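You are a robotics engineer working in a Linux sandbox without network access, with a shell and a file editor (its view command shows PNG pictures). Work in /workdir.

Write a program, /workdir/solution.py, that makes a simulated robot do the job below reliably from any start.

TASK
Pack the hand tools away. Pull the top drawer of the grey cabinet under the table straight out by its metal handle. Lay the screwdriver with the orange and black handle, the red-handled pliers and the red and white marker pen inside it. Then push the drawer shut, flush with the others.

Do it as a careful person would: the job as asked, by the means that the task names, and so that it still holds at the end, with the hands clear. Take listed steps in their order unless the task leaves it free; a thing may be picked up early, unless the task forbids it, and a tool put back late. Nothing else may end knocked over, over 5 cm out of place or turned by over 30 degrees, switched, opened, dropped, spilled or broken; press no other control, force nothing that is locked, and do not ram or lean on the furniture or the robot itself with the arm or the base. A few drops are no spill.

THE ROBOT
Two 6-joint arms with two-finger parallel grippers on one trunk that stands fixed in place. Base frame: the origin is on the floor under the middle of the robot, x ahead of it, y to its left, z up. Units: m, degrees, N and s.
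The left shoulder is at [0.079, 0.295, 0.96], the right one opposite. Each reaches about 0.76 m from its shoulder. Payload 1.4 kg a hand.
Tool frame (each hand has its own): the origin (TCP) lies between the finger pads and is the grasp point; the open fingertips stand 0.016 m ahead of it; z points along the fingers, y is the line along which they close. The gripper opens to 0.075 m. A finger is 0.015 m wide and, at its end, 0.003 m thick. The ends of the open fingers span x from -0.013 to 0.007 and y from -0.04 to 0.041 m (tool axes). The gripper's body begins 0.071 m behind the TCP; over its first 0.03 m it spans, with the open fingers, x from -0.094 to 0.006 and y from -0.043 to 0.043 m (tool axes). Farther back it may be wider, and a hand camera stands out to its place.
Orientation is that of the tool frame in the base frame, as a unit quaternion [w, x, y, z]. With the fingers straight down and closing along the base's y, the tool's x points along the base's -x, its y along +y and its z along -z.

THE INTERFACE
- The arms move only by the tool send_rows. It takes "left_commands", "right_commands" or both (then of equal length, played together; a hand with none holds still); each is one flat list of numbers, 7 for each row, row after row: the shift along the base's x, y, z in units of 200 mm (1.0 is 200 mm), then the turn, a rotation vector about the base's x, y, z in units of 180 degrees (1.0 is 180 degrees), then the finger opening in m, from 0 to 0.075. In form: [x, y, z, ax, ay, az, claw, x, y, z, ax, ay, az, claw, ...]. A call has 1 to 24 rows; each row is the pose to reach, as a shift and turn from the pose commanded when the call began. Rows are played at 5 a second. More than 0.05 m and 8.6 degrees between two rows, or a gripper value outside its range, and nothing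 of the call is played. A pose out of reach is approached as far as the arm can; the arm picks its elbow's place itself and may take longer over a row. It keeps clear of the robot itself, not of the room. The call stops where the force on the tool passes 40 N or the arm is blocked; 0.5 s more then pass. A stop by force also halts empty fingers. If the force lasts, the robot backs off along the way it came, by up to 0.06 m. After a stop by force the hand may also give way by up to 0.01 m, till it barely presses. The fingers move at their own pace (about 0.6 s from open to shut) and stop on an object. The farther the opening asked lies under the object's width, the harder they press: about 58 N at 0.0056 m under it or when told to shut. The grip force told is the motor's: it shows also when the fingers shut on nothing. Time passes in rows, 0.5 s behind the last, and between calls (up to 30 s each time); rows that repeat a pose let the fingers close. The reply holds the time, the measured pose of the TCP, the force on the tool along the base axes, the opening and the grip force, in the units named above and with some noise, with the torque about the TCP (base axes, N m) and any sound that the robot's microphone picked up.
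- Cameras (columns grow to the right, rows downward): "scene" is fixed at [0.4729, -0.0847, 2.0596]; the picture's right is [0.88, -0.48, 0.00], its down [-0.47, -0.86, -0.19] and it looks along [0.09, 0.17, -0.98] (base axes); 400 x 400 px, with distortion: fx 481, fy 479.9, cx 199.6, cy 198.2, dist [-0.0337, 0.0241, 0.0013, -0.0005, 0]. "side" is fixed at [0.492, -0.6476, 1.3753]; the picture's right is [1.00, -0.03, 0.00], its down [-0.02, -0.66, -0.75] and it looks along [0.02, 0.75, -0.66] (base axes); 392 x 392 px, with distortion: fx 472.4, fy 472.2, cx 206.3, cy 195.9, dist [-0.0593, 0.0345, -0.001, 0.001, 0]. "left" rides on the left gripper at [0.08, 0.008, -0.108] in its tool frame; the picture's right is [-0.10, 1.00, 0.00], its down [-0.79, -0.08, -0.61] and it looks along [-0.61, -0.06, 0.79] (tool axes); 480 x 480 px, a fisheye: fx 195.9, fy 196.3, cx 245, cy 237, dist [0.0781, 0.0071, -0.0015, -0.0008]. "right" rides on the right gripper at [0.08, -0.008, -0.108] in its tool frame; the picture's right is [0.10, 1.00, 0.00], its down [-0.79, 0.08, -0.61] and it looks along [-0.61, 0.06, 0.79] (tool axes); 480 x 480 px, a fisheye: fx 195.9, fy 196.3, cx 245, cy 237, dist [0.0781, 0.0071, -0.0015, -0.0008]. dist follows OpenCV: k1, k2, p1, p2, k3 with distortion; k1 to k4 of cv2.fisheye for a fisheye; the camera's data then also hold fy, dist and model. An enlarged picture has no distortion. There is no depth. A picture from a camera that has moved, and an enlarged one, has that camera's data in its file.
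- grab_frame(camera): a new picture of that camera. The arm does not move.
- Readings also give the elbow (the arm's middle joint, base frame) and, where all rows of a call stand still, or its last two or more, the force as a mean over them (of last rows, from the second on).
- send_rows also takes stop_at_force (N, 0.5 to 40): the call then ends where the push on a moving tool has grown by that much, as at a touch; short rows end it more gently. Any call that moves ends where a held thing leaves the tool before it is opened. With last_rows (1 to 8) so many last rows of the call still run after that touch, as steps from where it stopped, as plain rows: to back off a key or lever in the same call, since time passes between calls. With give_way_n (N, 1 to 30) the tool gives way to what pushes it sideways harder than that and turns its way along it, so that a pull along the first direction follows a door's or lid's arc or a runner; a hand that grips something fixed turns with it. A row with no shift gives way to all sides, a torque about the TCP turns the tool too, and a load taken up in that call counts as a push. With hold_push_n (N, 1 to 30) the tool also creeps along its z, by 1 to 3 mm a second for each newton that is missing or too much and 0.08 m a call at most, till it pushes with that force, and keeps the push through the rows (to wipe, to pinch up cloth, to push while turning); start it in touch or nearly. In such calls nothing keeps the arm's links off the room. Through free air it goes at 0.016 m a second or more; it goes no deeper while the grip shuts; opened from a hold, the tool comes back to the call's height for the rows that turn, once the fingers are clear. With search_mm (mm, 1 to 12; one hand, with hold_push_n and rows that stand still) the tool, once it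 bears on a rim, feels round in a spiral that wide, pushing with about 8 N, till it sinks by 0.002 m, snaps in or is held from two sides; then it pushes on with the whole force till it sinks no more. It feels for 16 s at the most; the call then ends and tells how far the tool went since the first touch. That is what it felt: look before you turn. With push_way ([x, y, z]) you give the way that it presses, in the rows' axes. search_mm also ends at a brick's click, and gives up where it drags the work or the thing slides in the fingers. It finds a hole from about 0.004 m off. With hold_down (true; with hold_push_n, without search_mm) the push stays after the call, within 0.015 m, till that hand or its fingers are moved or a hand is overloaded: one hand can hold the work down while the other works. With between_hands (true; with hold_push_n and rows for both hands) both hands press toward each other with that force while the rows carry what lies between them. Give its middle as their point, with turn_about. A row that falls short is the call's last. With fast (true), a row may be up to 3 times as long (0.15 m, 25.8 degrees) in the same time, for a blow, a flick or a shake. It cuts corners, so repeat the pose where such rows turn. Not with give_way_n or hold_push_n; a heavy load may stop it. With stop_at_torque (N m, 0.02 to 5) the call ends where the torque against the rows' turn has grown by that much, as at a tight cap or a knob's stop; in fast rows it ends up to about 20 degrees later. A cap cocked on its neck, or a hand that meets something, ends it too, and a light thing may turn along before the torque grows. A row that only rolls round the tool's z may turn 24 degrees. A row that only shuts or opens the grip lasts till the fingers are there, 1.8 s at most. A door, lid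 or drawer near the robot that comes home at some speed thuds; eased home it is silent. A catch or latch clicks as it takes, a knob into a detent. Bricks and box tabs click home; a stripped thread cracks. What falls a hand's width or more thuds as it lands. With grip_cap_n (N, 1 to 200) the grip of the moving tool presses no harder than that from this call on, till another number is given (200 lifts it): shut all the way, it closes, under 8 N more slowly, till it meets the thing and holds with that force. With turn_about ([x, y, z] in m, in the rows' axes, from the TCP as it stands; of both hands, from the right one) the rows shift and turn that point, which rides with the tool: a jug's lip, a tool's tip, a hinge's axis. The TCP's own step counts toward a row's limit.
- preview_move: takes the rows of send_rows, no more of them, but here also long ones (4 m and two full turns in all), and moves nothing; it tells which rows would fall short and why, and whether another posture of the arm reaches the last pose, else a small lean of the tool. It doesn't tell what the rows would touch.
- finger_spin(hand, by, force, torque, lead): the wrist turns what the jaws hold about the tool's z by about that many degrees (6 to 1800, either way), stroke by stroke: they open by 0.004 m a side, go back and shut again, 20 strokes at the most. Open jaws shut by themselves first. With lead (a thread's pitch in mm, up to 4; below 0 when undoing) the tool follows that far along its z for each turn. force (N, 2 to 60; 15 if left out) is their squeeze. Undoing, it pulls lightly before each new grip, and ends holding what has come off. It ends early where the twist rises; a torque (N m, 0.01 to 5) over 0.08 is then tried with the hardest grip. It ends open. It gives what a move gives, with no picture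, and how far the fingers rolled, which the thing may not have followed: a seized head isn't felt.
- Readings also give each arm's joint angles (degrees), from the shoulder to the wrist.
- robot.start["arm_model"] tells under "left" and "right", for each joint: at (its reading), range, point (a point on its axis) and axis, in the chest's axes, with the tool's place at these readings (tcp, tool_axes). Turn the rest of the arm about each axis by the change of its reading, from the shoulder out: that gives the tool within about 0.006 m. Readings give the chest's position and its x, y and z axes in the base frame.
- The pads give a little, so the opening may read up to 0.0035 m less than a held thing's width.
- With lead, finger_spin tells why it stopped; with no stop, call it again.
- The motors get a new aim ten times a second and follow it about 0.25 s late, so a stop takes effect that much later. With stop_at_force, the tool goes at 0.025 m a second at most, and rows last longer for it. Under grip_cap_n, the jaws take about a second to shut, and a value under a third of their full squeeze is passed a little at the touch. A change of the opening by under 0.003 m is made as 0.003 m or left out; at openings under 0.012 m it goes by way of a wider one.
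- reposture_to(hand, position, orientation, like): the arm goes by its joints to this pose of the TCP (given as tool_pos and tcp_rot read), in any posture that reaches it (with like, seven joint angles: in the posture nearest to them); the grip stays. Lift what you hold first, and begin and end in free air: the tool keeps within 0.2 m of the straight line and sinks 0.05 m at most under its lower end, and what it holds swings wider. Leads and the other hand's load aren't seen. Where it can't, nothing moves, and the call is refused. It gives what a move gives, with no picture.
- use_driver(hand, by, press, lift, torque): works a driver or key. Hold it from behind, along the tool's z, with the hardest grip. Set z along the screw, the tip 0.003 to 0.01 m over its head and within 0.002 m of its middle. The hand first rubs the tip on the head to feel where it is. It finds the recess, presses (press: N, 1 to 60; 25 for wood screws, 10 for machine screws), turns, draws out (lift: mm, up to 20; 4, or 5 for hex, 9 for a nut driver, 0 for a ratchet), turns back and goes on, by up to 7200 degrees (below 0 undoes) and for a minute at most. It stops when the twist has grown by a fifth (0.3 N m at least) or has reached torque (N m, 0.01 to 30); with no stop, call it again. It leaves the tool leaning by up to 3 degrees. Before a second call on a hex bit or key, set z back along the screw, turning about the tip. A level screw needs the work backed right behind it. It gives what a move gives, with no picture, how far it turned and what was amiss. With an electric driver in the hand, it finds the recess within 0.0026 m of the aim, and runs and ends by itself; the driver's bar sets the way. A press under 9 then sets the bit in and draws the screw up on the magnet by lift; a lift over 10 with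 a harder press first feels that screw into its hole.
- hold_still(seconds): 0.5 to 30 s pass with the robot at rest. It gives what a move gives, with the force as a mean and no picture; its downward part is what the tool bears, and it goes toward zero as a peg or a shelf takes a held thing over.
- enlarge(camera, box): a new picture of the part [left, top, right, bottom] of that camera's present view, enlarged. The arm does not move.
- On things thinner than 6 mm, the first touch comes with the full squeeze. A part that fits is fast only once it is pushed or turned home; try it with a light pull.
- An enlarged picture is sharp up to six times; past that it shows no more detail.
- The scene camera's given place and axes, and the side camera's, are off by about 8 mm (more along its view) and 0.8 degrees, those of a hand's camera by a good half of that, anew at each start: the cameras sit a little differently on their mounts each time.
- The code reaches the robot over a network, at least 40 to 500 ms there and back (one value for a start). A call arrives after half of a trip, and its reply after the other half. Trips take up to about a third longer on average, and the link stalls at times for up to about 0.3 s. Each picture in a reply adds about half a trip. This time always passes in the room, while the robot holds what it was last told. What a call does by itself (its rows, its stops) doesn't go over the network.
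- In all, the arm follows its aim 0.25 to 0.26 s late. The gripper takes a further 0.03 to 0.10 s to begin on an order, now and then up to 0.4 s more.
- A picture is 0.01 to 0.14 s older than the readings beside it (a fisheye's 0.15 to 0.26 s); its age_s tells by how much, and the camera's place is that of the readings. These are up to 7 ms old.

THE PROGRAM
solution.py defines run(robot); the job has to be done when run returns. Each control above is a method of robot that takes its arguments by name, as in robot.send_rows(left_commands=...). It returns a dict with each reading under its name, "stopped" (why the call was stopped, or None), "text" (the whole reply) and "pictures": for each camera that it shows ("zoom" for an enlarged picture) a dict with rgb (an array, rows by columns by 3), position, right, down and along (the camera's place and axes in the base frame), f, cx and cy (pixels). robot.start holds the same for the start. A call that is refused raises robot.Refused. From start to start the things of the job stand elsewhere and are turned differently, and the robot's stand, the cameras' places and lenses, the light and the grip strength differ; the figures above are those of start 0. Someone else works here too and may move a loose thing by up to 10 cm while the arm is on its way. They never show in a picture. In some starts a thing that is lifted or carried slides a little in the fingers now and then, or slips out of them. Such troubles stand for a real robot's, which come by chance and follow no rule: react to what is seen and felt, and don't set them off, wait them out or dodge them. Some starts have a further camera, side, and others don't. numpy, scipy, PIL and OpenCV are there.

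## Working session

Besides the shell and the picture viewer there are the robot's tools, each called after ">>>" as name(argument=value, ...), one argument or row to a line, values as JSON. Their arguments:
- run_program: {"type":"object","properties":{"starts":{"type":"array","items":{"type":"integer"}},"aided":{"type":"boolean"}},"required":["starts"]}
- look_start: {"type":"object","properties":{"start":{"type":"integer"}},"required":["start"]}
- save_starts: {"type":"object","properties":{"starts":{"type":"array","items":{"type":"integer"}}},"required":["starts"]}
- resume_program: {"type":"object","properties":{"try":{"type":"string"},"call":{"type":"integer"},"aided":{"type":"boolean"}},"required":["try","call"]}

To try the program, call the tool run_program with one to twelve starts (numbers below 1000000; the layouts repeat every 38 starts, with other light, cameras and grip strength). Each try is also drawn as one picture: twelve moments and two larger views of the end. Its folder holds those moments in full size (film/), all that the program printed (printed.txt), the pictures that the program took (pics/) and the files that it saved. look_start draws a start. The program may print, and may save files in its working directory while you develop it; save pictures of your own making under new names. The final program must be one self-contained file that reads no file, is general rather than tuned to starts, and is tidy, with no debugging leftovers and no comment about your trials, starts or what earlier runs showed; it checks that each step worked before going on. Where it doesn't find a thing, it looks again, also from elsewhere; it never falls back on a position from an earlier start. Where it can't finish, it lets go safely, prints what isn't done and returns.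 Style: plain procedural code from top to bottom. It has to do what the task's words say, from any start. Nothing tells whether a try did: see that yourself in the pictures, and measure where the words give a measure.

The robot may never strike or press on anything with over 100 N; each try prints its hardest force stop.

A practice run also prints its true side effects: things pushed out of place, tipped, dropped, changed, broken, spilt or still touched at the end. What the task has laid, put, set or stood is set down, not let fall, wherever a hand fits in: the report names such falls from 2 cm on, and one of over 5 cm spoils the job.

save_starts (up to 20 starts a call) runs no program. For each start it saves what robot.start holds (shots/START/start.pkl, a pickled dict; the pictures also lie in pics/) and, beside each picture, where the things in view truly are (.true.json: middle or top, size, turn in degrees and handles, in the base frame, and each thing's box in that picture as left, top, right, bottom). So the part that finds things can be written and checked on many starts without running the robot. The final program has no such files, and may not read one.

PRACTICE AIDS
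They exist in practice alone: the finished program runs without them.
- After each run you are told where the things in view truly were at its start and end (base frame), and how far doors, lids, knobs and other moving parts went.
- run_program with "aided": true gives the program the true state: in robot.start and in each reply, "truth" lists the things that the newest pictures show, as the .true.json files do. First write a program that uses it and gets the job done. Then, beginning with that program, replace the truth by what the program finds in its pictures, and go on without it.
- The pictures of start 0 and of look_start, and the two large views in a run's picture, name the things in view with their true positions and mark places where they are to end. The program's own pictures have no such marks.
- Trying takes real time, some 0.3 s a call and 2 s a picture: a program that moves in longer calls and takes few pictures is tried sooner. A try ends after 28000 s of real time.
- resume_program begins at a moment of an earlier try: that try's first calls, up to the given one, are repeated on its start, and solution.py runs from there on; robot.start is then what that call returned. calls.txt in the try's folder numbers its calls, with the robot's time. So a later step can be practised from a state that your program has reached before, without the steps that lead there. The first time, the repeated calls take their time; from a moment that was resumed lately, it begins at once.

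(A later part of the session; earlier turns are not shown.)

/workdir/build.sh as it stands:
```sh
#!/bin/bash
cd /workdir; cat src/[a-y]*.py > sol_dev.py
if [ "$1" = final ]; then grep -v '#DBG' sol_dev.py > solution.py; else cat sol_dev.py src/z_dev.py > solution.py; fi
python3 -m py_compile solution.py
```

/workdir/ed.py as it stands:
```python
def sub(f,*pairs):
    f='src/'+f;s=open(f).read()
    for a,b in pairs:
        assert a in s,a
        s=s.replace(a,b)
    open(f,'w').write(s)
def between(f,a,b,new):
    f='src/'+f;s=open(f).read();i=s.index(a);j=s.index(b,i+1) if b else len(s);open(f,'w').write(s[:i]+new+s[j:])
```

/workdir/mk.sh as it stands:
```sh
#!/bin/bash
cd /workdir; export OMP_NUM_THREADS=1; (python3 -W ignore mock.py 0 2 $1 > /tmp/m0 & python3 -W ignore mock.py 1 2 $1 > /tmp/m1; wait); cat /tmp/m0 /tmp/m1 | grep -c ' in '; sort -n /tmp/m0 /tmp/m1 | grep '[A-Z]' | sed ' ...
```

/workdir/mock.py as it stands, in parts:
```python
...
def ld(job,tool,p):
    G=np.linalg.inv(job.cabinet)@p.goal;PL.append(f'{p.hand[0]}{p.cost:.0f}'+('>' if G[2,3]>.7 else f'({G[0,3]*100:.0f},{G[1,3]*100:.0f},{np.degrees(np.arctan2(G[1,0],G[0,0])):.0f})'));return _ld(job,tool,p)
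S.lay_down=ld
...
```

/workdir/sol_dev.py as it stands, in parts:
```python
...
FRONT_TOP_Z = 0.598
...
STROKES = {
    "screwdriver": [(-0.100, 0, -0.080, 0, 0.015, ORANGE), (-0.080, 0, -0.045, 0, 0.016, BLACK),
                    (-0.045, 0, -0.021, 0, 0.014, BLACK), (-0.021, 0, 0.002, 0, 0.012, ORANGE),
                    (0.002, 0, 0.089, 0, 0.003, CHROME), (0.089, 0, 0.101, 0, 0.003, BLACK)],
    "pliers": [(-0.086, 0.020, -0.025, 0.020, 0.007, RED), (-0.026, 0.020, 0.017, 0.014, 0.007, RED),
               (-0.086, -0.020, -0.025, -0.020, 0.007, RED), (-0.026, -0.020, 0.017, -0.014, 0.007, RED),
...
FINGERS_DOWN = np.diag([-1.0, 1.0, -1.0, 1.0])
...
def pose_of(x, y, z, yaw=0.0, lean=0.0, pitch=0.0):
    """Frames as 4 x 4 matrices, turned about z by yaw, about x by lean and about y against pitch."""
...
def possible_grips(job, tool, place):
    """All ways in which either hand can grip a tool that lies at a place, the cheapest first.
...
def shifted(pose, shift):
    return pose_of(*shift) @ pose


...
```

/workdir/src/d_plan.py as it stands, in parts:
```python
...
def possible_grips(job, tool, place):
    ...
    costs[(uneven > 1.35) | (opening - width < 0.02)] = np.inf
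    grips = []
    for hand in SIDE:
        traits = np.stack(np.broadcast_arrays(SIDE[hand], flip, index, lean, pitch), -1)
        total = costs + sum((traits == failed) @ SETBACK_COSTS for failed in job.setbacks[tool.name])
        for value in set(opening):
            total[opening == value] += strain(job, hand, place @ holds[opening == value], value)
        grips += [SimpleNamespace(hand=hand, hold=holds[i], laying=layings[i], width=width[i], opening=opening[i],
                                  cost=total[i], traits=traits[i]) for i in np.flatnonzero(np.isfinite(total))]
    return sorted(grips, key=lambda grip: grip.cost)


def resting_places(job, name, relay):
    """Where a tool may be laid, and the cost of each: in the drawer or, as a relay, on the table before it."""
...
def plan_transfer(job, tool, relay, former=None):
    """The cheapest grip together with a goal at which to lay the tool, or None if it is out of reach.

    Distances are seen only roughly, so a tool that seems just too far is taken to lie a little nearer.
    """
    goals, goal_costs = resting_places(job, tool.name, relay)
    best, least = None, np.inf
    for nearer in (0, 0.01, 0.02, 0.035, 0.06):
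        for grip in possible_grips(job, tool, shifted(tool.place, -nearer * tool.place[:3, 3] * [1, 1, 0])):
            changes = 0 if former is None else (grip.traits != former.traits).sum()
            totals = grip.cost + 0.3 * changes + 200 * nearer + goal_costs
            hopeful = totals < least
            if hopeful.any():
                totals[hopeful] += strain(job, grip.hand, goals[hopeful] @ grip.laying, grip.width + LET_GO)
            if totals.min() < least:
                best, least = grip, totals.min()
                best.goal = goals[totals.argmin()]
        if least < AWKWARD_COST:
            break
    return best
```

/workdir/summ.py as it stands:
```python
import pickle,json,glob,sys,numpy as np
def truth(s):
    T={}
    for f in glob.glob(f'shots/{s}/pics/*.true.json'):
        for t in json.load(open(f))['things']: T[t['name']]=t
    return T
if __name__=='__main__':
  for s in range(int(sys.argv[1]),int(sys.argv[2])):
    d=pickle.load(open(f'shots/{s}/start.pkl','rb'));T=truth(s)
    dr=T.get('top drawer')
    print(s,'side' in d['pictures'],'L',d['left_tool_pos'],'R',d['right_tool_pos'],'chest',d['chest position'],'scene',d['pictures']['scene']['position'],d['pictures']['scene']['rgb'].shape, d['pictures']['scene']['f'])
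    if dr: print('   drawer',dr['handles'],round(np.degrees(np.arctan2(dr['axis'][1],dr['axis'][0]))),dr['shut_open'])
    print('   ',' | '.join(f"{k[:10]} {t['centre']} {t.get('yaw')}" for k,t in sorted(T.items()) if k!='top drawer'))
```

```bash
cd /workdir && cat > t43.py <<'E'
import sys
import sol_dev as S
from sol_dev import *
from summ import truth
for n in range(38):
  T=truth(n);H=T['top drawer']['handles'][0];c=T['pliers']['centre']
  d=np.hypot(c[0]-.06,c[1]-.3)
  if d<0.66: continue
  job=SimpleNamespace(cabinet=pose_of(H[0],H[1],0,-135),pulled=.29,setbacks={k:[] for k in STROKES},clutter=cKDTree(np.zeros((1,3))))
  t=SimpleNamespace(name='pliers',splay=0.0,place=pose_of(c[0],c[1],.76,T['pliers']['yaw']))
  print(n,round(d,3),'rel yaw',round(T['pliers']['yaw']-np.degrees(np.arctan2(c[1]-.3,c[0]-.06))))
  for nearer in (-.01,0,.01,.02,.035,.06):
    G=possible_grips(job,t,shifted(t.place,-nearer*t.place[:3,3]*[1,1,0]))
    f=lambda G:(*G[0].traits[1:].tolist(),round(float(G[0].cost),1)) if G else None
    print('   ',nearer,[f([g for g in G if g.traits[1]==fl]) for fl in (0,180)],'<=30:',f([g for g in G if abs(g.traits[3])<=30]))
E
python3 -W ignore t43.py
```

```text
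0 0.683 rel yaw -104
    -0.01 [(0, 2, 35, 0, 6.4), (180, 2, -35, 20, 6.1)] <=30: None
    0 [(0, 2, 35, 10, 6.0), (180, 2, -35, 15, 5.9)] <=30: None
    0.01 [(0, 3, 30, -10, 5.7), (180, 2, -30, 20, 5.2)] <=30: (180, 2, -30, 20, 5.2)
    0.02 [(0, 2, 30, 5, 4.9), (180, 2, -30, 15, 4.9)] <=30: (180, 2, -30, 15, 4.9)
    0.035 [(0, 3, 25, -10, 4.5), (180, 2, -25, 20, 4.3)] <=30: (180, 2, -25, 20, 4.3)
    0.06 [(0, 3, 20, -10, 3.6), (180, 2, -20, 25, 3.6)] <=30: (180, 2, -20, 25, 3.6)
1 0.67 rel yaw 140
    -0.01 [None, (180, 5, 20, 45, 4.2)] <=30: (180, 5, 20, 45, 4.2)
    0 [None, (180, 5, 15, 45, 3.7)] <=30: (180, 5, 15, 45, 3.7)
    0.01 [None, (180, 5, 15, 45, 3.5)] <=30: (180, 5, 15, 45, 3.5)
    0.02 [None, (180, 5, 10, 45, 3.1)] <=30: (180, 5, 10, 45, 3.1)
    0.035 [None, (180, 0, 5, 45, 2.5)] <=30: (180, 0, 5, 45, 2.5)
    0.06 [None, (180, 0, 0, 45, 1.5)] <=30: (180, 0, 0, 45, 1.5)
2 0.66 rel yaw 113
    -0.01 [(0, 5, -30, -5, 4.9), (180, 5, 30, 20, 4.9)] <=30: (0, 5, -30, -5, 4.9)
    0 [(0, 5, -25, -10, 4.3), (180, 5, 25, 30, 4.4)] <=30: (0, 5, -25, -10, 4.3)
    0.01 [(0, 5, -25, -5, 4.0), (180, 5, 25, 25, 4.1)] <=30: (0, 5, -25, -5, 4.0)
    0.02 [(0, 5, -20, -20, 3.7), (180, 5, 20, 30, 3.7)] <=30: (0, 5, -20, -20, 3.7)
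    0.035 [(0, 5, -20, -10, 3.1), (180, 5, 20, 25, 3.3)] <=30: (0, 5, -20, -10, 3.1)
    0.06 [(0, 5, -15, -10, 2.4), (180, 5, 15, 25, 2.7)] <=30: (0, 5, -15, -10, 2.4)
3 0.715 rel yaw -63
    -0.01 [(0, 3, 35, 30, 6.7), (180, 3, -35, -10, 6.8)] <=30: (0, 2, 30, 45, 7.2)
    0 [(0, 2, 30, 40, 5.8), (180, 3, -30, -20, 6.2)] <=30: (0, 2, 30, 40, 5.8)
    0.01 [(0, 2, 30, 35, 5.5), (180, 3, -30, -10, 5.6)] <=30: (0, 2, 30, 35, 5.5)
    0.02 [(0, 2, 25, 40, 4.8), (180, 3, -25, -20, 4.9)] <=30: (0, 2, 25, 40, 4.8)
    0.035 [(0, 2, 20, 40, 4.1), (180, 3, -25, -15, 4.5)] <=30: (0, 2, 20, 40, 4.1)
    0.06 [(0, 2, 15, 40, 3.3), (180, 3, -15, -20, 3.3)] <=30: (180, 3, -15, -20, 3.3)
4 0.666 rel yaw 108
    -0.01 [(0, 5, -30, -5, 5.2), (180, 5, 30, 20, 5.1)] <=30: (180, 5, 30, 20, 5.1)
    0 [(0, 5, -30, 5, 4.9), (180, 5, 30, 20, 4.9)] <=30: (180, 5, 30, 20, 4.9)
    0.01 [(0, 6, -25, -15, 4.6), (180, 5, 25, 25, 4.4)] <=30: (180, 5, 25, 25, 4.4)
    0.02 [(0, 5, -25, -5, 4.0), (180, 5, 25, 20, 4.0)] <=30: (0, 5, -25, -5, 4.0)
    0.035 [(0, 6, -20, -15, 3.7), (180, 5, 20, 30, 3.6)] <=30: (180, 5, 20, 30, 3.6)
    0.06 [(0, 5, -15, -15, 2.9), (180, 5, 15, 30, 3.0)] <=30: (0, 5, -15, -15, 2.9)
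9 0.679 rel yaw 117
    -0.01 [(0, 5, -35, -5, 6.2), (180, 5, 30, 35, 5.6)] <=30: (180, 5, 30, 35, 5.6)
    0 [(0, 5, -30, -10, 5.2), (180, 5, 30, 30, 5.3)] <=30: (0, 5, -30, -10, 5.2)
    0.01 [(0, 5, -30, -10, 5.0), (180, 5, 25, 40, 4.9)] <=30: (180, 5, 25, 40, 4.9)
    0.02 [(0, 5, -25, -15, 4.3), (180, 5, 25, 30, 4.4)] <=30: (0, 5, -25, -15, 4.3)
    0.035 [(0, 5, -25, -10, 4.0), (180, 5, 20, 35, 4.0)] <=30: (180, 5, 20, 35, 4.0)
    0.06 [(0, 5, -15, -20, 3.1), (180, 5, 15, 35, 3.3)] <=30: (0, 5, -15, -20, 3.1)
11 0.675 rel yaw -51
    -0.01 [(0, 2, 15, 40, 3.5), (180, 7, -25, -20, 5.7)] <=30: (0, 2, 15, 40, 3.5)
    0 [(0, 2, 15, 40, 3.3), (180, 7, -20, -20, 5.0)] <=30: (0, 2, 15, 40, 3.3)
    0.01 [(0, 2, 10, 40, 2.9), (180, 7, -20, -20, 4.9)] <=30: (0, 2, 10, 40, 2.9)
    0.02 [(0, 2, 10, 40, 2.7), (180, 5, -25, -20, 4.7)] <=30: (0, 2, 10, 40, 2.7)
    0.035 [(0, 2, 5, 40, 2.5), (180, 5, -20, -20, 4.0)] <=30: (0, 2, 5, 40, 2.5)
    0.06 [(0, 2, 5, 35, 2.1), (180, 5, -15, -20, 3.2)] <=30: (0, 2, 5, 35, 2.1)
14 0.685 rel yaw 36
    -0.01 [(0, 6, -10, 40, 3.4), None] <=30: (0, 6, -10, 40, 3.4)
    0 [(0, 6, -5, 40, 3.2), None] <=30: (0, 6, -5, 40, 3.2)
    0.01 [(0, 5, -10, 40, 2.9), None] <=30: (0, 5, -10, 40, 2.9)
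    0.02 [(0, 5, -5, 40, 2.6), None] <=30: (0, 5, -5, 40, 2.6)
    0.035 [(0, 5, -5, 40, 2.4), None] <=30: (0, 5, -5, 40, 2.4)
    0.06 [(0, 0, 0, 45, 1.6), None] <=30: (0, 0, 0, 45, 1.6)
15 0.681 rel yaw 107
    -0.01 [(0, 5, -35, 5, 6.2), (180, 5, 35, 20, 6.1)] <=30: None
    0 [(0, 5, -35, 5, 6.0), (180, 5, 35, 15, 5.9)] <=30: (180, 6, 30, 35, 5.9)
    0.01 [(0, 5, -30, -5, 5.2), (180, 5, 30, 20, 5.1)] <=30: (180, 5, 30, 20, 5.1)
    0.02 [(0, 5, -30, 5, 4.9), (180, 5, 30, 20, 4.9)] <=30: (180, 5, 30, 20, 4.9)
    0.035 [(0, 5, -25, -5, 4.1), (180, 5, 25, 20, 4.2)] <=30: (0, 5, -25, -5, 4.1)
    0.06 [(0, 5, -20, -10, 3.3), (180, 5, 20, 25, 3.4)] <=30: (0, 5, -20, -10, 3.3)
18 0.662 rel yaw -54
    -0.01 [(0, 2, 15, 40, 3.2), (180, 4, -10, -20, 3.7)] <=30: (0, 2, 15, 40, 3.2)
    0 [(0, 2, 10, 40, 2.8), (180, 4, -10, -20, 3.5)] <=30: (0, 2, 10, 40, 2.8)
    0.01 [(0, 2, 10, 40, 2.7), (180, 4, -5, -20, 3.3)] <=30: (0, 2, 10, 40, 2.7)
    0.02 [(0, 2, 5, 40, 2.5), (180, 4, -5, -20, 3.2)] <=30: (0, 2, 5, 40, 2.5)
    0.035 [(0, 2, 5, 35, 2.3), (180, 4, -5, -20, 3.1)] <=30: (0, 2, 5, 35, 2.3)
    0.06 [(0, 0, 0, 45, 1.8), (180, 5, -15, -15, 2.8)] <=30: (0, 0, 0, 45, 1.8)
19 0.67 rel yaw -199
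    -0.01 [None, (180, 5, 20, 45, 4.2)] <=30: (180, 5, 20, 45, 4.2)
    0 [None, (180, 0, 5, 45, 2.8)] <=30: (180, 0, 5, 45, 2.8)
    0.01 [None, (180, 0, 0, 45, 1.9)] <=30: (180, 0, 0, 45, 1.9)
    0.02 [None, (180, 0, 0, 45, 1.6)] <=30: (180, 0, 0, 45, 1.6)
    0.035 [None, (180, 0, 0, 45, 1.5)] <=30: (180, 0, 0, 45, 1.5)
    0.06 [None, (180, 0, 0, 40, 1.2)] <=30: (180, 0, 0, 40, 1.2)
24 0.681 rel yaw -62
    -0.01 [(0, 2, 25, 35, 4.5), (180, 3, -25, -15, 4.5)] <=30: (0, 2, 25, 35, 4.5)
    0 [(0, 2, 20, 40, 3.9), (180, 3, -20, -20, 4.0)] <=30: (0, 2, 20, 40, 3.9)
    0.01 [(0, 2, 20, 35, 3.7), (180, 3, -20, -15, 3.7)] <=30: (0, 2, 20, 35, 3.7)
    0.02 [(0, 2, 15, 40, 3.3), (180, 3, -15, -20, 3.3)] <=30: (180, 3, -15, -20, 3.3)
    0.035 [(0, 2, 10, 40, 2.9), (180, 3, -15, -15, 3.0)] <=30: (0, 2, 10, 40, 2.9)
    0.06 [(0, 2, 10, 35, 2.5), (180, 3, -10, -15, 2.4)] <=30: (180, 3, -10, -15, 2.4)
25 0.67 rel yaw 119
    -0.01 [(0, 5, -30, -10, 5.2), (180, 5, 30, 30, 5.2)] <=30: (0, 5, -30, -10, 5.2)
    0 [(0, 5, -25, -20, 4.7), (180, 5, 25, 35, 4.6)] <=30: (180, 5, 25, 35, 4.6)
    0.01 [(0, 5, -25, -15, 4.2), (180, 5, 25, 30, 4.3)] <=30: (0, 5, -25, -15, 4.2)
    0.02 [(0, 5, -25, -10, 4.0), (180, 5, 20, 35, 4.0)] <=30: (180, 5, 20, 35, 4.0)
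    0.035 [(0, 5, -20, -15, 3.3), (180, 5, 20, 30, 3.5)] <=30: (0, 5, -20, -15, 3.3)
    0.06 [(0, 5, -15, -15, 2.6), (180, 5, 15, 30, 2.9)] <=30: (0, 5, -15, -15, 2.6)
26 0.701 rel yaw -52
    -0.01 [(0, 3, 25, 35, 4.9), (180, 4, -30, -20, 6.8)] <=30: (0, 3, 25, 35, 4.9)
    0 [(0, 3, 25, 35, 4.7), (180, 7, -30, -15, 6.7)] <=30: (0, 3, 25, 35, 4.7)
    0.01 [(0, 2, 20, 40, 4.0), (180, 7, -25, -20, 6.0)] <=30: (0, 2, 20, 40, 4.0)
    0.02 [(0, 2, 20, 40, 3.8), (180, 7, -25, -20, 5.8)] <=30: (0, 2, 20, 40, 3.8)
    0.035 [(0, 2, 15, 40, 3.2), (180, 7, -20, -20, 5.0)] <=30: (0, 2, 15, 40, 3.2)
    0.06 [(0, 2, 5, 40, 2.6), (180, 5, -25, -15, 4.5)] <=30: (0, 2, 5, 40, 2.6)
29 0.666 rel yaw -67
    -0.01 [(0, 2, 20, 40, 4.0), (180, 2, -20, -20, 4.0)] <=30: (180, 2, -20, -20, 4.0)
    0 [(0, 2, 20, 35, 3.7), (180, 2, -20, -15, 3.6)] <=30: (180, 2, -20, -15, 3.6)
    0.01 [(0, 2, 15, 40, 3.3), (180, 2, -20, -15, 3.4)] <=30: (0, 2, 15, 40, 3.3)
    0.02 [(0, 2, 15, 35, 3.1), (180, 2, -15, -20, 2.9)] <=30: (180, 2, -15, -20, 2.9)
    0.035 [(0, 2, 10, 40, 2.8), (180, 2, -10, -20, 2.5)] <=30: (180, 2, -10, -20, 2.5)
    0.06 [(0, 2, 10, 30, 2.3), (180, 2, -5, -20, 2.1)] <=30: (180, 2, -5, -20, 2.1)
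30 0.699 rel yaw -19
    -0.01 [(0, 4, 10, 35, 3.9), None] <=30: (0, 4, 10, 35, 3.9)
    0 [(0, 3, 5, 40, 3.2), None] <=30: (0, 3, 5, 40, 3.2)
    0.01 [(0, 3, 5, 40, 3.0), None] <=30: (0, 3, 5, 40, 3.0)
    0.02 [(0, 3, 0, 40, 2.8), None] <=30: (0, 3, 0, 40, 2.8)
    0.035 [(0, 0, 0, 45, 1.8), None] <=30: (0, 0, 0, 45, 1.8)
    0.06 [(0, 0, 0, 40, 1.4), None] <=30: (0, 0, 0, 40, 1.4)
```

```bash
cd /workdir && cat > t44.py <<'E'
import glob,re,collections
out=[]
for f in sorted(glob.glob('runs/0*_start*/log.txt')):
    run=int(f[5:8]);st=int(f.split('start')[1].split('/')[0])
    if run<14: continue
    name=plan=None;L=open(f).read().split('\n');gap=None
    for i,l in enumerate(L):
        m=re.search(r'find_tool (\w+) ',l)
        if m: name=m[1]
        m=re.search(r'plan_transfer \[(\w+) (\S+) (\S+) (\S+) (\S+) (\S+) <(\S+?),',l)
        if m: plan=m.groups()
        m=re.search(r'gap (\S+) (\S+)',l)
        if m: gap=m[1]
        if re.match(r'\d+ pick_up True',l) and name=='pli' and int(plan[2])>=2:
            nxt=[re.search(r'gap (\S+) .*?(ih .*)?$',k) for k in L[i+1:i+8] if 'gap' in k][:1]
            res=[k for k in L[i:] if re.match(r'\d+ lay_down',k)][:1]
            out.append((int(plan[2])-2)%3*0 or (float(gap),f"gap {gap}->{nxt[0][1]} r{run} s{st}({st%38}) spot{(int(plan[2])-2)%3} f{plan[1]} s{plan[2]} l{plan[3]} p{plan[4]} {'relay' if float(plan[6])<0 else ''} {'LOST' if res and 'False' in res[0] else ''} {nxt[0][2]}"))
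for o in sorted(out): print(o[1])
E
python3 t44.py | cut -c1-120
```

```text
Traceback (most recent call last):
  File "/workdir/t44.py", line 14, in <module>
    if re.match(r'\d+ pick_up True',l) and name=='pli' and int(plan[2])>=2:
                                                               ~~~~^^^
TypeError: 'NoneType' object is not subscriptable
```

```bash
cd /workdir && grep -m3 plan_transfer runs/038_start190/log.txt; sed -i 's/ <(\\S+?),/ <(\\S+?)[, ]/; s/plan_transfer \\\[(\\w+) (\\S+) (\\S+) (\\S+) (\\S+) (\\S+) </plan_transfer \\[(\\w+) (\\S+) (\\S+) (\\S+) (\\S+) (\\S+) .*?</' t44.py; python3 t44.py | cut -c1-120
```

```text
23 plan_transfer [left 0 0 5 5 0.4 goal<0.080,-0.040,0.516,180>] 
26 plan_transfer [left 0 0 5 5 0.4 goal<0.080,-0.040,0.516,180>] 
75 plan_transfer [left 180 5 -40 35 8.1 goal<0.060,0.030,0.516,-0>] 
gap 0.0113->0.0 r24 s231(3) spot2 f0 s4 l25 p40 relay LOST None
gap 0.0128->0.0128 r21 s79(3) spot2 f0 s4 l25 p40 relay  None
gap 0.0128->0.0128 r29 s201(11) spot0 f0 s2 l10 p40 relay  None
gap 0.0129->0.0 r16 s71(33) spot0 f180 s2 l-5 p40  LOST None
gap 0.0129->0.0129 r24 s193(3) spot1 f180 s6 l0 p20   None
gap 0.0129->0.0129 r24 s41(3) spot1 f180 s6 l0 p15   None
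gap 0.0129->0.0129 r29 s205(15) spot0 f180 s2 l5 p25 relay  None
gap 0.0129->0.0129 r29 s269(3) spot2 f180 s4 l-30 p-10 relay  None
gap 0.013->0.0128 r17 s59(21) spot0 f180 s5 l15 p35   None
gap 0.013->0.0129 r16 s68(30) spot1 f0 s3 l0 p45 relay  None
gap 0.013->0.013 r17 s66(28) spot0 f180 s5 l20 p25   None
gap 0.013->0.013 r38 s190(0) spot0 f180 s5 l-40 p40  LOST None
gap 0.0131->0.0127 r24 s155(3) spot2 f180 s4 l-30 p-10 relay  None
gap 0.0131->0.0129 r17 s58(20) spot1 f180 s3 l0 p20   None
gap 0.0131->0.0129 r21 s58(20) spot0 f0 s2 l10 p30   None
gap 0.0131->0.0131 r17 s72(34) spot0 f0 s5 l-10 p10   None
gap 0.0131->0.0131 r24 s79(3) spot2 f180 s4 l-30 p-10 relay  None
gap 0.0132->0.0132 r22 s83(7) spot0 f180 s2 l-10 p10   None
gap 0.0132->0.0132 r24 s193(3) spot2 f180 s4 l-30 p-15 relay  None
gap 0.0132->0.0132 r29 s193(3) spot2 f0 s4 l30 p25 relay  None
gap 0.0133->0.0129 r38 s245(17) spot1 f180 s3 l-25 p20   None
gap 0.0133->0.0133 r16 s45(7) spot0 f0 s2 l5 p15   None
gap 0.0133->0.0133 r16 s63(25) spot0 f180 s5 l20 p35   None
gap 0.0133->0.0133 r21 s59(21) spot0 f0 s5 l-15 p10   None
gap 0.0133->0.0133 r21 s76(0) spot0 f0 s2 l15 p-15   None
gap 0.0133->0.0133 r24 s117(3) spot0 f0 s2 l0 p-10   None
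gap 0.0133->0.0133 r24 s117(3) spot2 f180 s4 l-30 p-15 relay  None
gap 0.0133->0.0133 r24 s155(3) spot0 f0 s2 l0 p-10   None
gap 0.0133->0.0133 r24 s41(3) spot2 f180 s4 l-30 p-20 relay  None
gap 0.0133->0.0133 r29 s207(17) spot0 f0 s2 l20 p30   None
gap 0.0133->0.0133 r37 s117(3) spot2 f0 s4 l40 p25 relay  None
gap 0.0133->0.0133 r38 s152(0) spot0 f180 s5 l-40 p40  LOST None
gap 0.0134->0.0133 r37 s307(3) spot2 f0 s4 l40 p25 relay  None
gap 0.0134->0.0134 r17 s51(13) spot0 f180 s2 l-10 p5   None
gap 0.0134->0.0134 r17 s54(16) spot0 f180 s2 l-15 p25   None
gap 0.0135->0.0129 r37 s193(3) spot2 f0 s4 l40 p25 relay  None
gap 0.0135->0.0129 r37 s269(3) spot2 f0 s4 l40 p30 relay LOST None
gap 0.0135->0.0135 r29 s215(25) spot0 f180 s2 l30 p35   None
gap 0.0136->0.0131 r37 s41(3) spot2 f0 s4 l40 p25 relay  None
gap 0.0136->0.0136 r17 s70(32) spot0 f0 s5 l0 p25   None
gap 0.0136->0.0136 r22 s85(9) spot0 f180 s2 l30 p40   None
gap 0.0136->0.0136 r29 s205(15) spot0 f180 s5 l30 p30 relay LOST None
gap 0.0137->0.0 r38 s245(17) spot0 f180 s5 l-40 p15  LOST None
gap 0.0137->0.0133 r29 s216(26) spot1 f0 s3 l30 p-5   None
gap 0.0137->0.0135 r17 s43(5) spot0 f0 s2 l10 p20   None
gap 0.0137->0.0137 r17 s62(24) spot0 f0 s2 l25 p30   None
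gap 0.0137->0.0137 r21 s80(4) spot0 f0 s5 l-30 p10   None
gap 0.0137->0.0137 r22 s84(8) spot0 f0 s5 l-15 p5   None
gap 0.0137->0.0137 r38 s152(0) spot0 f0 s2 l10 p-10   None
gap 0.0137->0.0137 r38 s161(9) spot0 f180 s2 l30 p40   None
gap 0.0137->0.0137 r38 s169(17) spot0 f180 s5 l-40 p15   None
gap 0.0138->0.0132 r22 s82(6) spot1 f180 s6 l25 p25 relay  None
gap 0.0138->0.0138 r22 s42(4) spot0 f0 s5 l-30 p20   None
gap 0.0138->0.0138 r38 s199(9) spot0 f180 s2 l30 p40   None
gap 0.0139->0.0139 r21 s77(1) spot0 f180 s2 l25 p40   None
gap 0.0139->0.0139 r29 s194(4) spot0 f0 s5 l-30 p20   None
gap 0.014->0.0121 r37 s231(3) spot2 f0 s4 l25 p45 relay LOST None
gap 0.014->0.0137 r22 s80(4) spot0 f0 s5 l-30 p10   None
gap 0.014->0.0137 r29 s196(6) spot0 f0 s5 l-25 p5 relay  None
gap 0.0143->0.0143 r21 s81(5) spot0 f0 s2 l10 p15   None
gap 0.0146->0.0143 r17 s69(31) spot0 f0 s5 l0 p35   None
gap 0.0146->0.0146 r16 s44(6) spot0 f180 s5 l20 p30 relay  None
gap 0.0147->0.0147 r21 s43(5) spot0 f0 s2 l10 p15   None
gap 0.0148->0.0148 r17 s65(27) spot0 f180 s5 l15 p15   None
gap 0.015->0.0 r29 s205(15) spot0 f0 s5 l-30 p5  LOST None
gap 0.0152->0.0152 r37 s41(3) spot0 f0 s5 l-5 p10   None
gap 0.0154->0.0154 r29 s214(24) spot0 f0 s2 l25 p35   None
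gap 0.0155->0.0155 r37 s117(3) spot0 f0 s5 l0 p10   None
gap 0.0156->0.0 r37 s307(3) spot0 f0 s5 l0 p10  LOST None
gap 0.0156->0.0156 r29 s193(3) spot0 f0 s5 l0 p10   None
gap 0.0156->0.0156 r29 s200(10) spot0 f0 s2 l15 p35 relay  None
gap 0.0156->0.0156 r37 s307(3) spot0 f0 s2 l0 p0   None
gap 0.0159->0.0159 r22 s82(6) spot0 f0 s5 l0 p30   None
gap 0.0159->0.0159 r37 s269(3) spot0 f0 s5 l0 p10   None
gap 0.0164->0.0164 r37 s231(3) spot0 f0 s5 l5 p25   None
```

```bash
cd /workdir && python3 - <<'E'
from ed import sub
sub('d_plan',
("""    layings = pose_of(x, y, half, 0, -12 * np.sign(y.round(3))) @ pose_of(-x, -y, -half) @ holds
    uneven = width * rise_y / half
""","""    handle = np.sign(y.round(3))
    layings = pose_of(x, y, half, 0, -12 * handle) @ pose_of(-x, -y, -half) @ holds
    uneven = width * rise_y / half
    propped = np.maximum(holds[:, 1, 2] * handle - 0.3, 0)    # a finger that leans over the other handle rests on it
"""),
("0.5 * uneven + 6 * grazing","0.5 * uneven + 30 * propped + 6 * grazing"))
E
grep -n "def pose_of" -A12 src/b_see.py; ./build.sh; python3 - <<'E'
from sol_dev import *
for l,p in ((20,35),(25,40),(30,40),(30,0),(40,15),(40,40)):
    h=pose_of(0,0,0,0,l,p)@FINGERS_DOWN; print(l,p,h[1,2].round(2),h[2,1].round(2))
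E
```

```text
20 35 0.28 0.34
25 40 0.32 0.42
30 40 0.38 0.5
30 0 0.5 0.5
40 15 0.62 0.64
40 40 0.49 0.64Traceback (most recent call last):
  File "<stdin>", line 2, in <module>
  File "/workdir/ed.py", line 2, in sub
    f='src/'+f;s=open(f).read()
                 ~~~~^^^
FileNotFoundError: [Errno 2] No such file or directory: 'src/d_plan'
```

```bash
cd /workdir && python3 - <<'E'
from ed import sub
sub('d_plan.py',
("""    layings = pose_of(x, y, half, 0, -12 * np.sign(y.round(3))) @ pose_of(-x, -y, -half) @ holds
    uneven = width * rise_y / half
""","""    handle = np.sign(y.round(3))
    layings = pose_of(x, y, half, 0, -12 * handle) @ pose_of(-x, -y, -half) @ holds
    uneven = width * rise_y / half
    propped = np.maximum(rise_y - 0.35, 0) * (holds[:, 1, 2] * handle > 0)    # a finger rests on the other handle
"""),
("0.5 * uneven + 6 * grazing","0.5 * uneven + 30 * propped + 6 * grazing"))
s=open('mock.py').read()
s=s.replace("PL.append(f'{p.hand[0]}{p.cost:.0f}'+","PL.append((f'P{p.traits[1:].tolist()}'.replace(' ','') if tool.name=='pliers' and p.cost>3 else '')+f'{p.hand[0]}{p.cost:.0f}'+")
open('mock.py','w').write(s)
E
./build.sh; sed -i "s/s\/\[lr\]\[0-9\]\*(\[^)\]\*) \/\/g/s\/ [lr][0-9]*([^)]*)\/\/g/" mk.sh; cat mk.sh; ./mk.sh | sed 's/JUMP.*//' | grep '[A-Z]'
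```

```text
#!/bin/bash
cd /workdir; export OMP_NUM_THREADS=1; (python3 -W ignore mock.py 0 2 $1 > /tmp/m0 & python3 -W ignore mock.py 1 2 $1 > /tmp/m1; wait); cat /tmp/m0 /tmp/m1 | grep -c ' in '; sort -n /tmp/m0 /tmp/m1 | grep '[A-Z]' | sed 's/  */ /g;s/ [lr][0-9]*([^)]*)//g;s/run\///;s/pack_tool\///' | cut -c1-170
0 in P[0,2,35,5]l6(10,5,-0) 
1 in P[180,5,15,45]l4> 
2 in P[180,5,25,25]l4(12,5,180) 
3 in P[0,3,30,35]l6> 
4 in P[0,5,-30,5]l5(10,5,180) 
5 in SELF -0.0 b27 ld/lay_down/carry/follow 
6 in l0> P[180,5,25,20]l4> r1> 
9 in P[180,5,30,30]l5> l0> 
11 in P[0,2,15,40]l3(14,5,15) 
12 in P[180,5,15,30]l3(12,5,180) 
14 in l0> P[0,6,-5,40]l3> 
15 in l0> P[180,6,30,35]l6> l1> 
17 in l0> P[0,2,20,30]l4(12,5,15) l1> 
22 in SELF 0.001 b19 ld/lay_down/travel/follow 
24 in P[0,2,20,40]l4(14,5,15) 
25 in P[180,6,25,40]l5(12,5,180) 
26 in P[0,3,20,40]l5> l4> 
28 in P[180,5,20,20]l3(12,5,180) 
29 in P[0,2,20,35]l4(14,5,15) 
30 in P[0,5,20,45]l5(6,4,165) 
31 in SELF 0.0 b9 pick_up/feel_down/nudge/reach 
33 in P[180,2,-10,45]l3(6,4,-0) 
```

```bash
cd /workdir && ls runs/038_start190; grep -H "lay_down False" runs/0[1-3]*/log.txt | sed 's/runs\///;s/\/log.txt//' | cut -c1-120; grep -c "lay_down True" runs/0[1-3]*/log.txt | awk -F: '{s+=$2} END {print s}'
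```

```text
calls.txt
film
film.png
log.txt
p004_scene.pkl
p008_right.pkl
p011_right.pkl
p023_scene.pkl
p026_left.pkl
p029_left.pkl
p041_left.pkl
p053_left.pkl
p072_right.pkl
p075_scene.pkl
p078_left.pkl
p081_left.pkl
p091_left.pkl
p119_scene.pkl
p120_side.pkl
p123_left.pkl
p126_left.pkl
p129_left.pkl
p132_left.pkl
p135_left.pkl
p140_right.pkl
p143_scene.pkl
p147_left.pkl
p150_left.pkl
p160_left.pkl
p176_left.pkl
p196_right.pkl
pics
printed.txt
solution.py
011_start4:173 lay_down False TRUE<-0.122,0.124,0.770,6>t36
012_start14:190 lay_down False TRUE<-0.075,-0.157,0.768,166>t1
012_start4:126 lay_down False TRUE<-0.112,0.136,0.770,6>t126
013_start48:187 lay_down False TRUE<-0.069,-0.139,0.769,-170>t18
013_start49:132 lay_down False TRUE<-0.055,0.000,0.768,-169>t1
016_start71:97 lay_down False TRUE<-0.379,-0.235,0.771,16>t3
016_start71:120 lay_down False TRUE<-0.379,-0.240,0.771,15>t3
017_start59:43 lay_down False TRUE<-0.146,-0.258,0.775,-31>t22
017_start66:44 lay_down False TRUE<-0.148,-0.220,0.772,81>t101
017_start74:97 lay_down False TRUE<-0.449,-0.265,0.768,-4>t1
021_start58:49 lay_down False TRUE<-0.096,-0.194,0.775,65>t0
022_start85:48 lay_down False TRUE<-0.089,-0.259,0.772,-42>t101
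024_start231:120 lay_down False TRUE<-0.490,-0.135,0.768,70>t1
029_start200:194 lay_down False TRUE<0.116,0.011,0.552,-116>t166
029_start205:150 lay_down False TRUE<-0.499,-0.213,0.768,-103>t1
029_start205:181 lay_down False TRUE<-0.337,-0.252,0.768,-70>t1
029_start205:212 lay_down False TRUE<-0.332,-0.250,0.768,-74>t1
037_start231:109 lay_down False TRUE<-0.258,-0.091,0.781,132>t11
037_start269:100 lay_down False TRUE<-0.082,-0.181,0.768,148>t1
037_start307:140 lay_down False TRUE<-0.063,-0.156,0.768,156>t1
038_start152:101 lay_down False TRUE<-0.353,-0.189,0.770,27>t3
038_start190:116 lay_down False TRUE<0.166,0.023,0.562,-1>t31
038_start245:155 lay_down False TRUE<-0.454,-0.140,0.768,61>t1
307
```

```bash
cd /workdir && python3 - <<'E'
from ed import sub
sub('d_plan.py',
("""                                  cost=total[i], traits=traits[i]) for i in np.flatnonzero(np.isfinite(total))]""",
"""                                  cost=total[i], traits=traits[i], shallow=uneven[i] > 1)
                  for i in np.flatnonzero(np.isfinite(total))]"""),
("""    Distances are seen only roughly, so a tool that seems just too far is taken to lie a little nearer.
    \"\"\"
    goals, goal_costs = resting_places(job, tool.name, relay)
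""","""    Distances are seen only roughly, so a tool that seems just too far is taken to lie a little nearer.
    A shallow grip may not last, so it had better not carry the tool beyond the table's edge.
    \"\"\"
    goals, goal_costs = resting_places(job, tool.name, relay)
    in_drawer = goals[:, 2, 3] < FRONT_TOP_Z
"""),
("200 * nearer + goal_costs\n","200 * nearer + goal_costs + 6 * grip.shallow * in_drawer\n"))
E
./build.sh; ./mk.sh | sed 's/JUMP.*//' | grep -E '^[0-9]+$|[A-Z]'
```

```text
38
0 in P[180,2,-35,20]l6> l5> 
1 in P[180,5,15,45]l4> 
2 in P[180,5,25,25]l4(12,5,180) 
3 in P[0,3,30,35]l6> 
4 in P[0,5,-30,5]l5(10,5,180) 
5 in SELF -0.0 b27 ld/lay_down/carry/follow 
6 in l0> P[180,5,25,20]l4> r1> 
9 in P[180,5,30,30]l5> l0> 
11 in P[0,2,15,40]l3(14,5,15) 
12 in P[180,5,15,30]l3(12,5,180) 
14 in l0> P[0,6,-5,40]l3> 
15 in l0> P[180,6,30,35]l6> l1> 
17 in l0> P[0,2,20,30]l4(12,5,15) l1> 
22 in SELF 0.001 b19 ld/lay_down/travel/follow 
24 in P[0,2,20,40]l4(14,5,15) 
25 in P[180,6,25,40]l5(12,5,180) 
26 in P[0,3,20,40]l5> l4> 
28 in P[180,5,20,20]l3(12,5,180) 
29 in P[0,2,20,35]l4(14,5,15) 
30 in P[0,5,20,45]l5(6,4,165) 
31 in SELF 0.0 b9 pick_up/feel_down/nudge/reach 
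33 in P[180,2,-10,45]l3(6,4,-0) 
```

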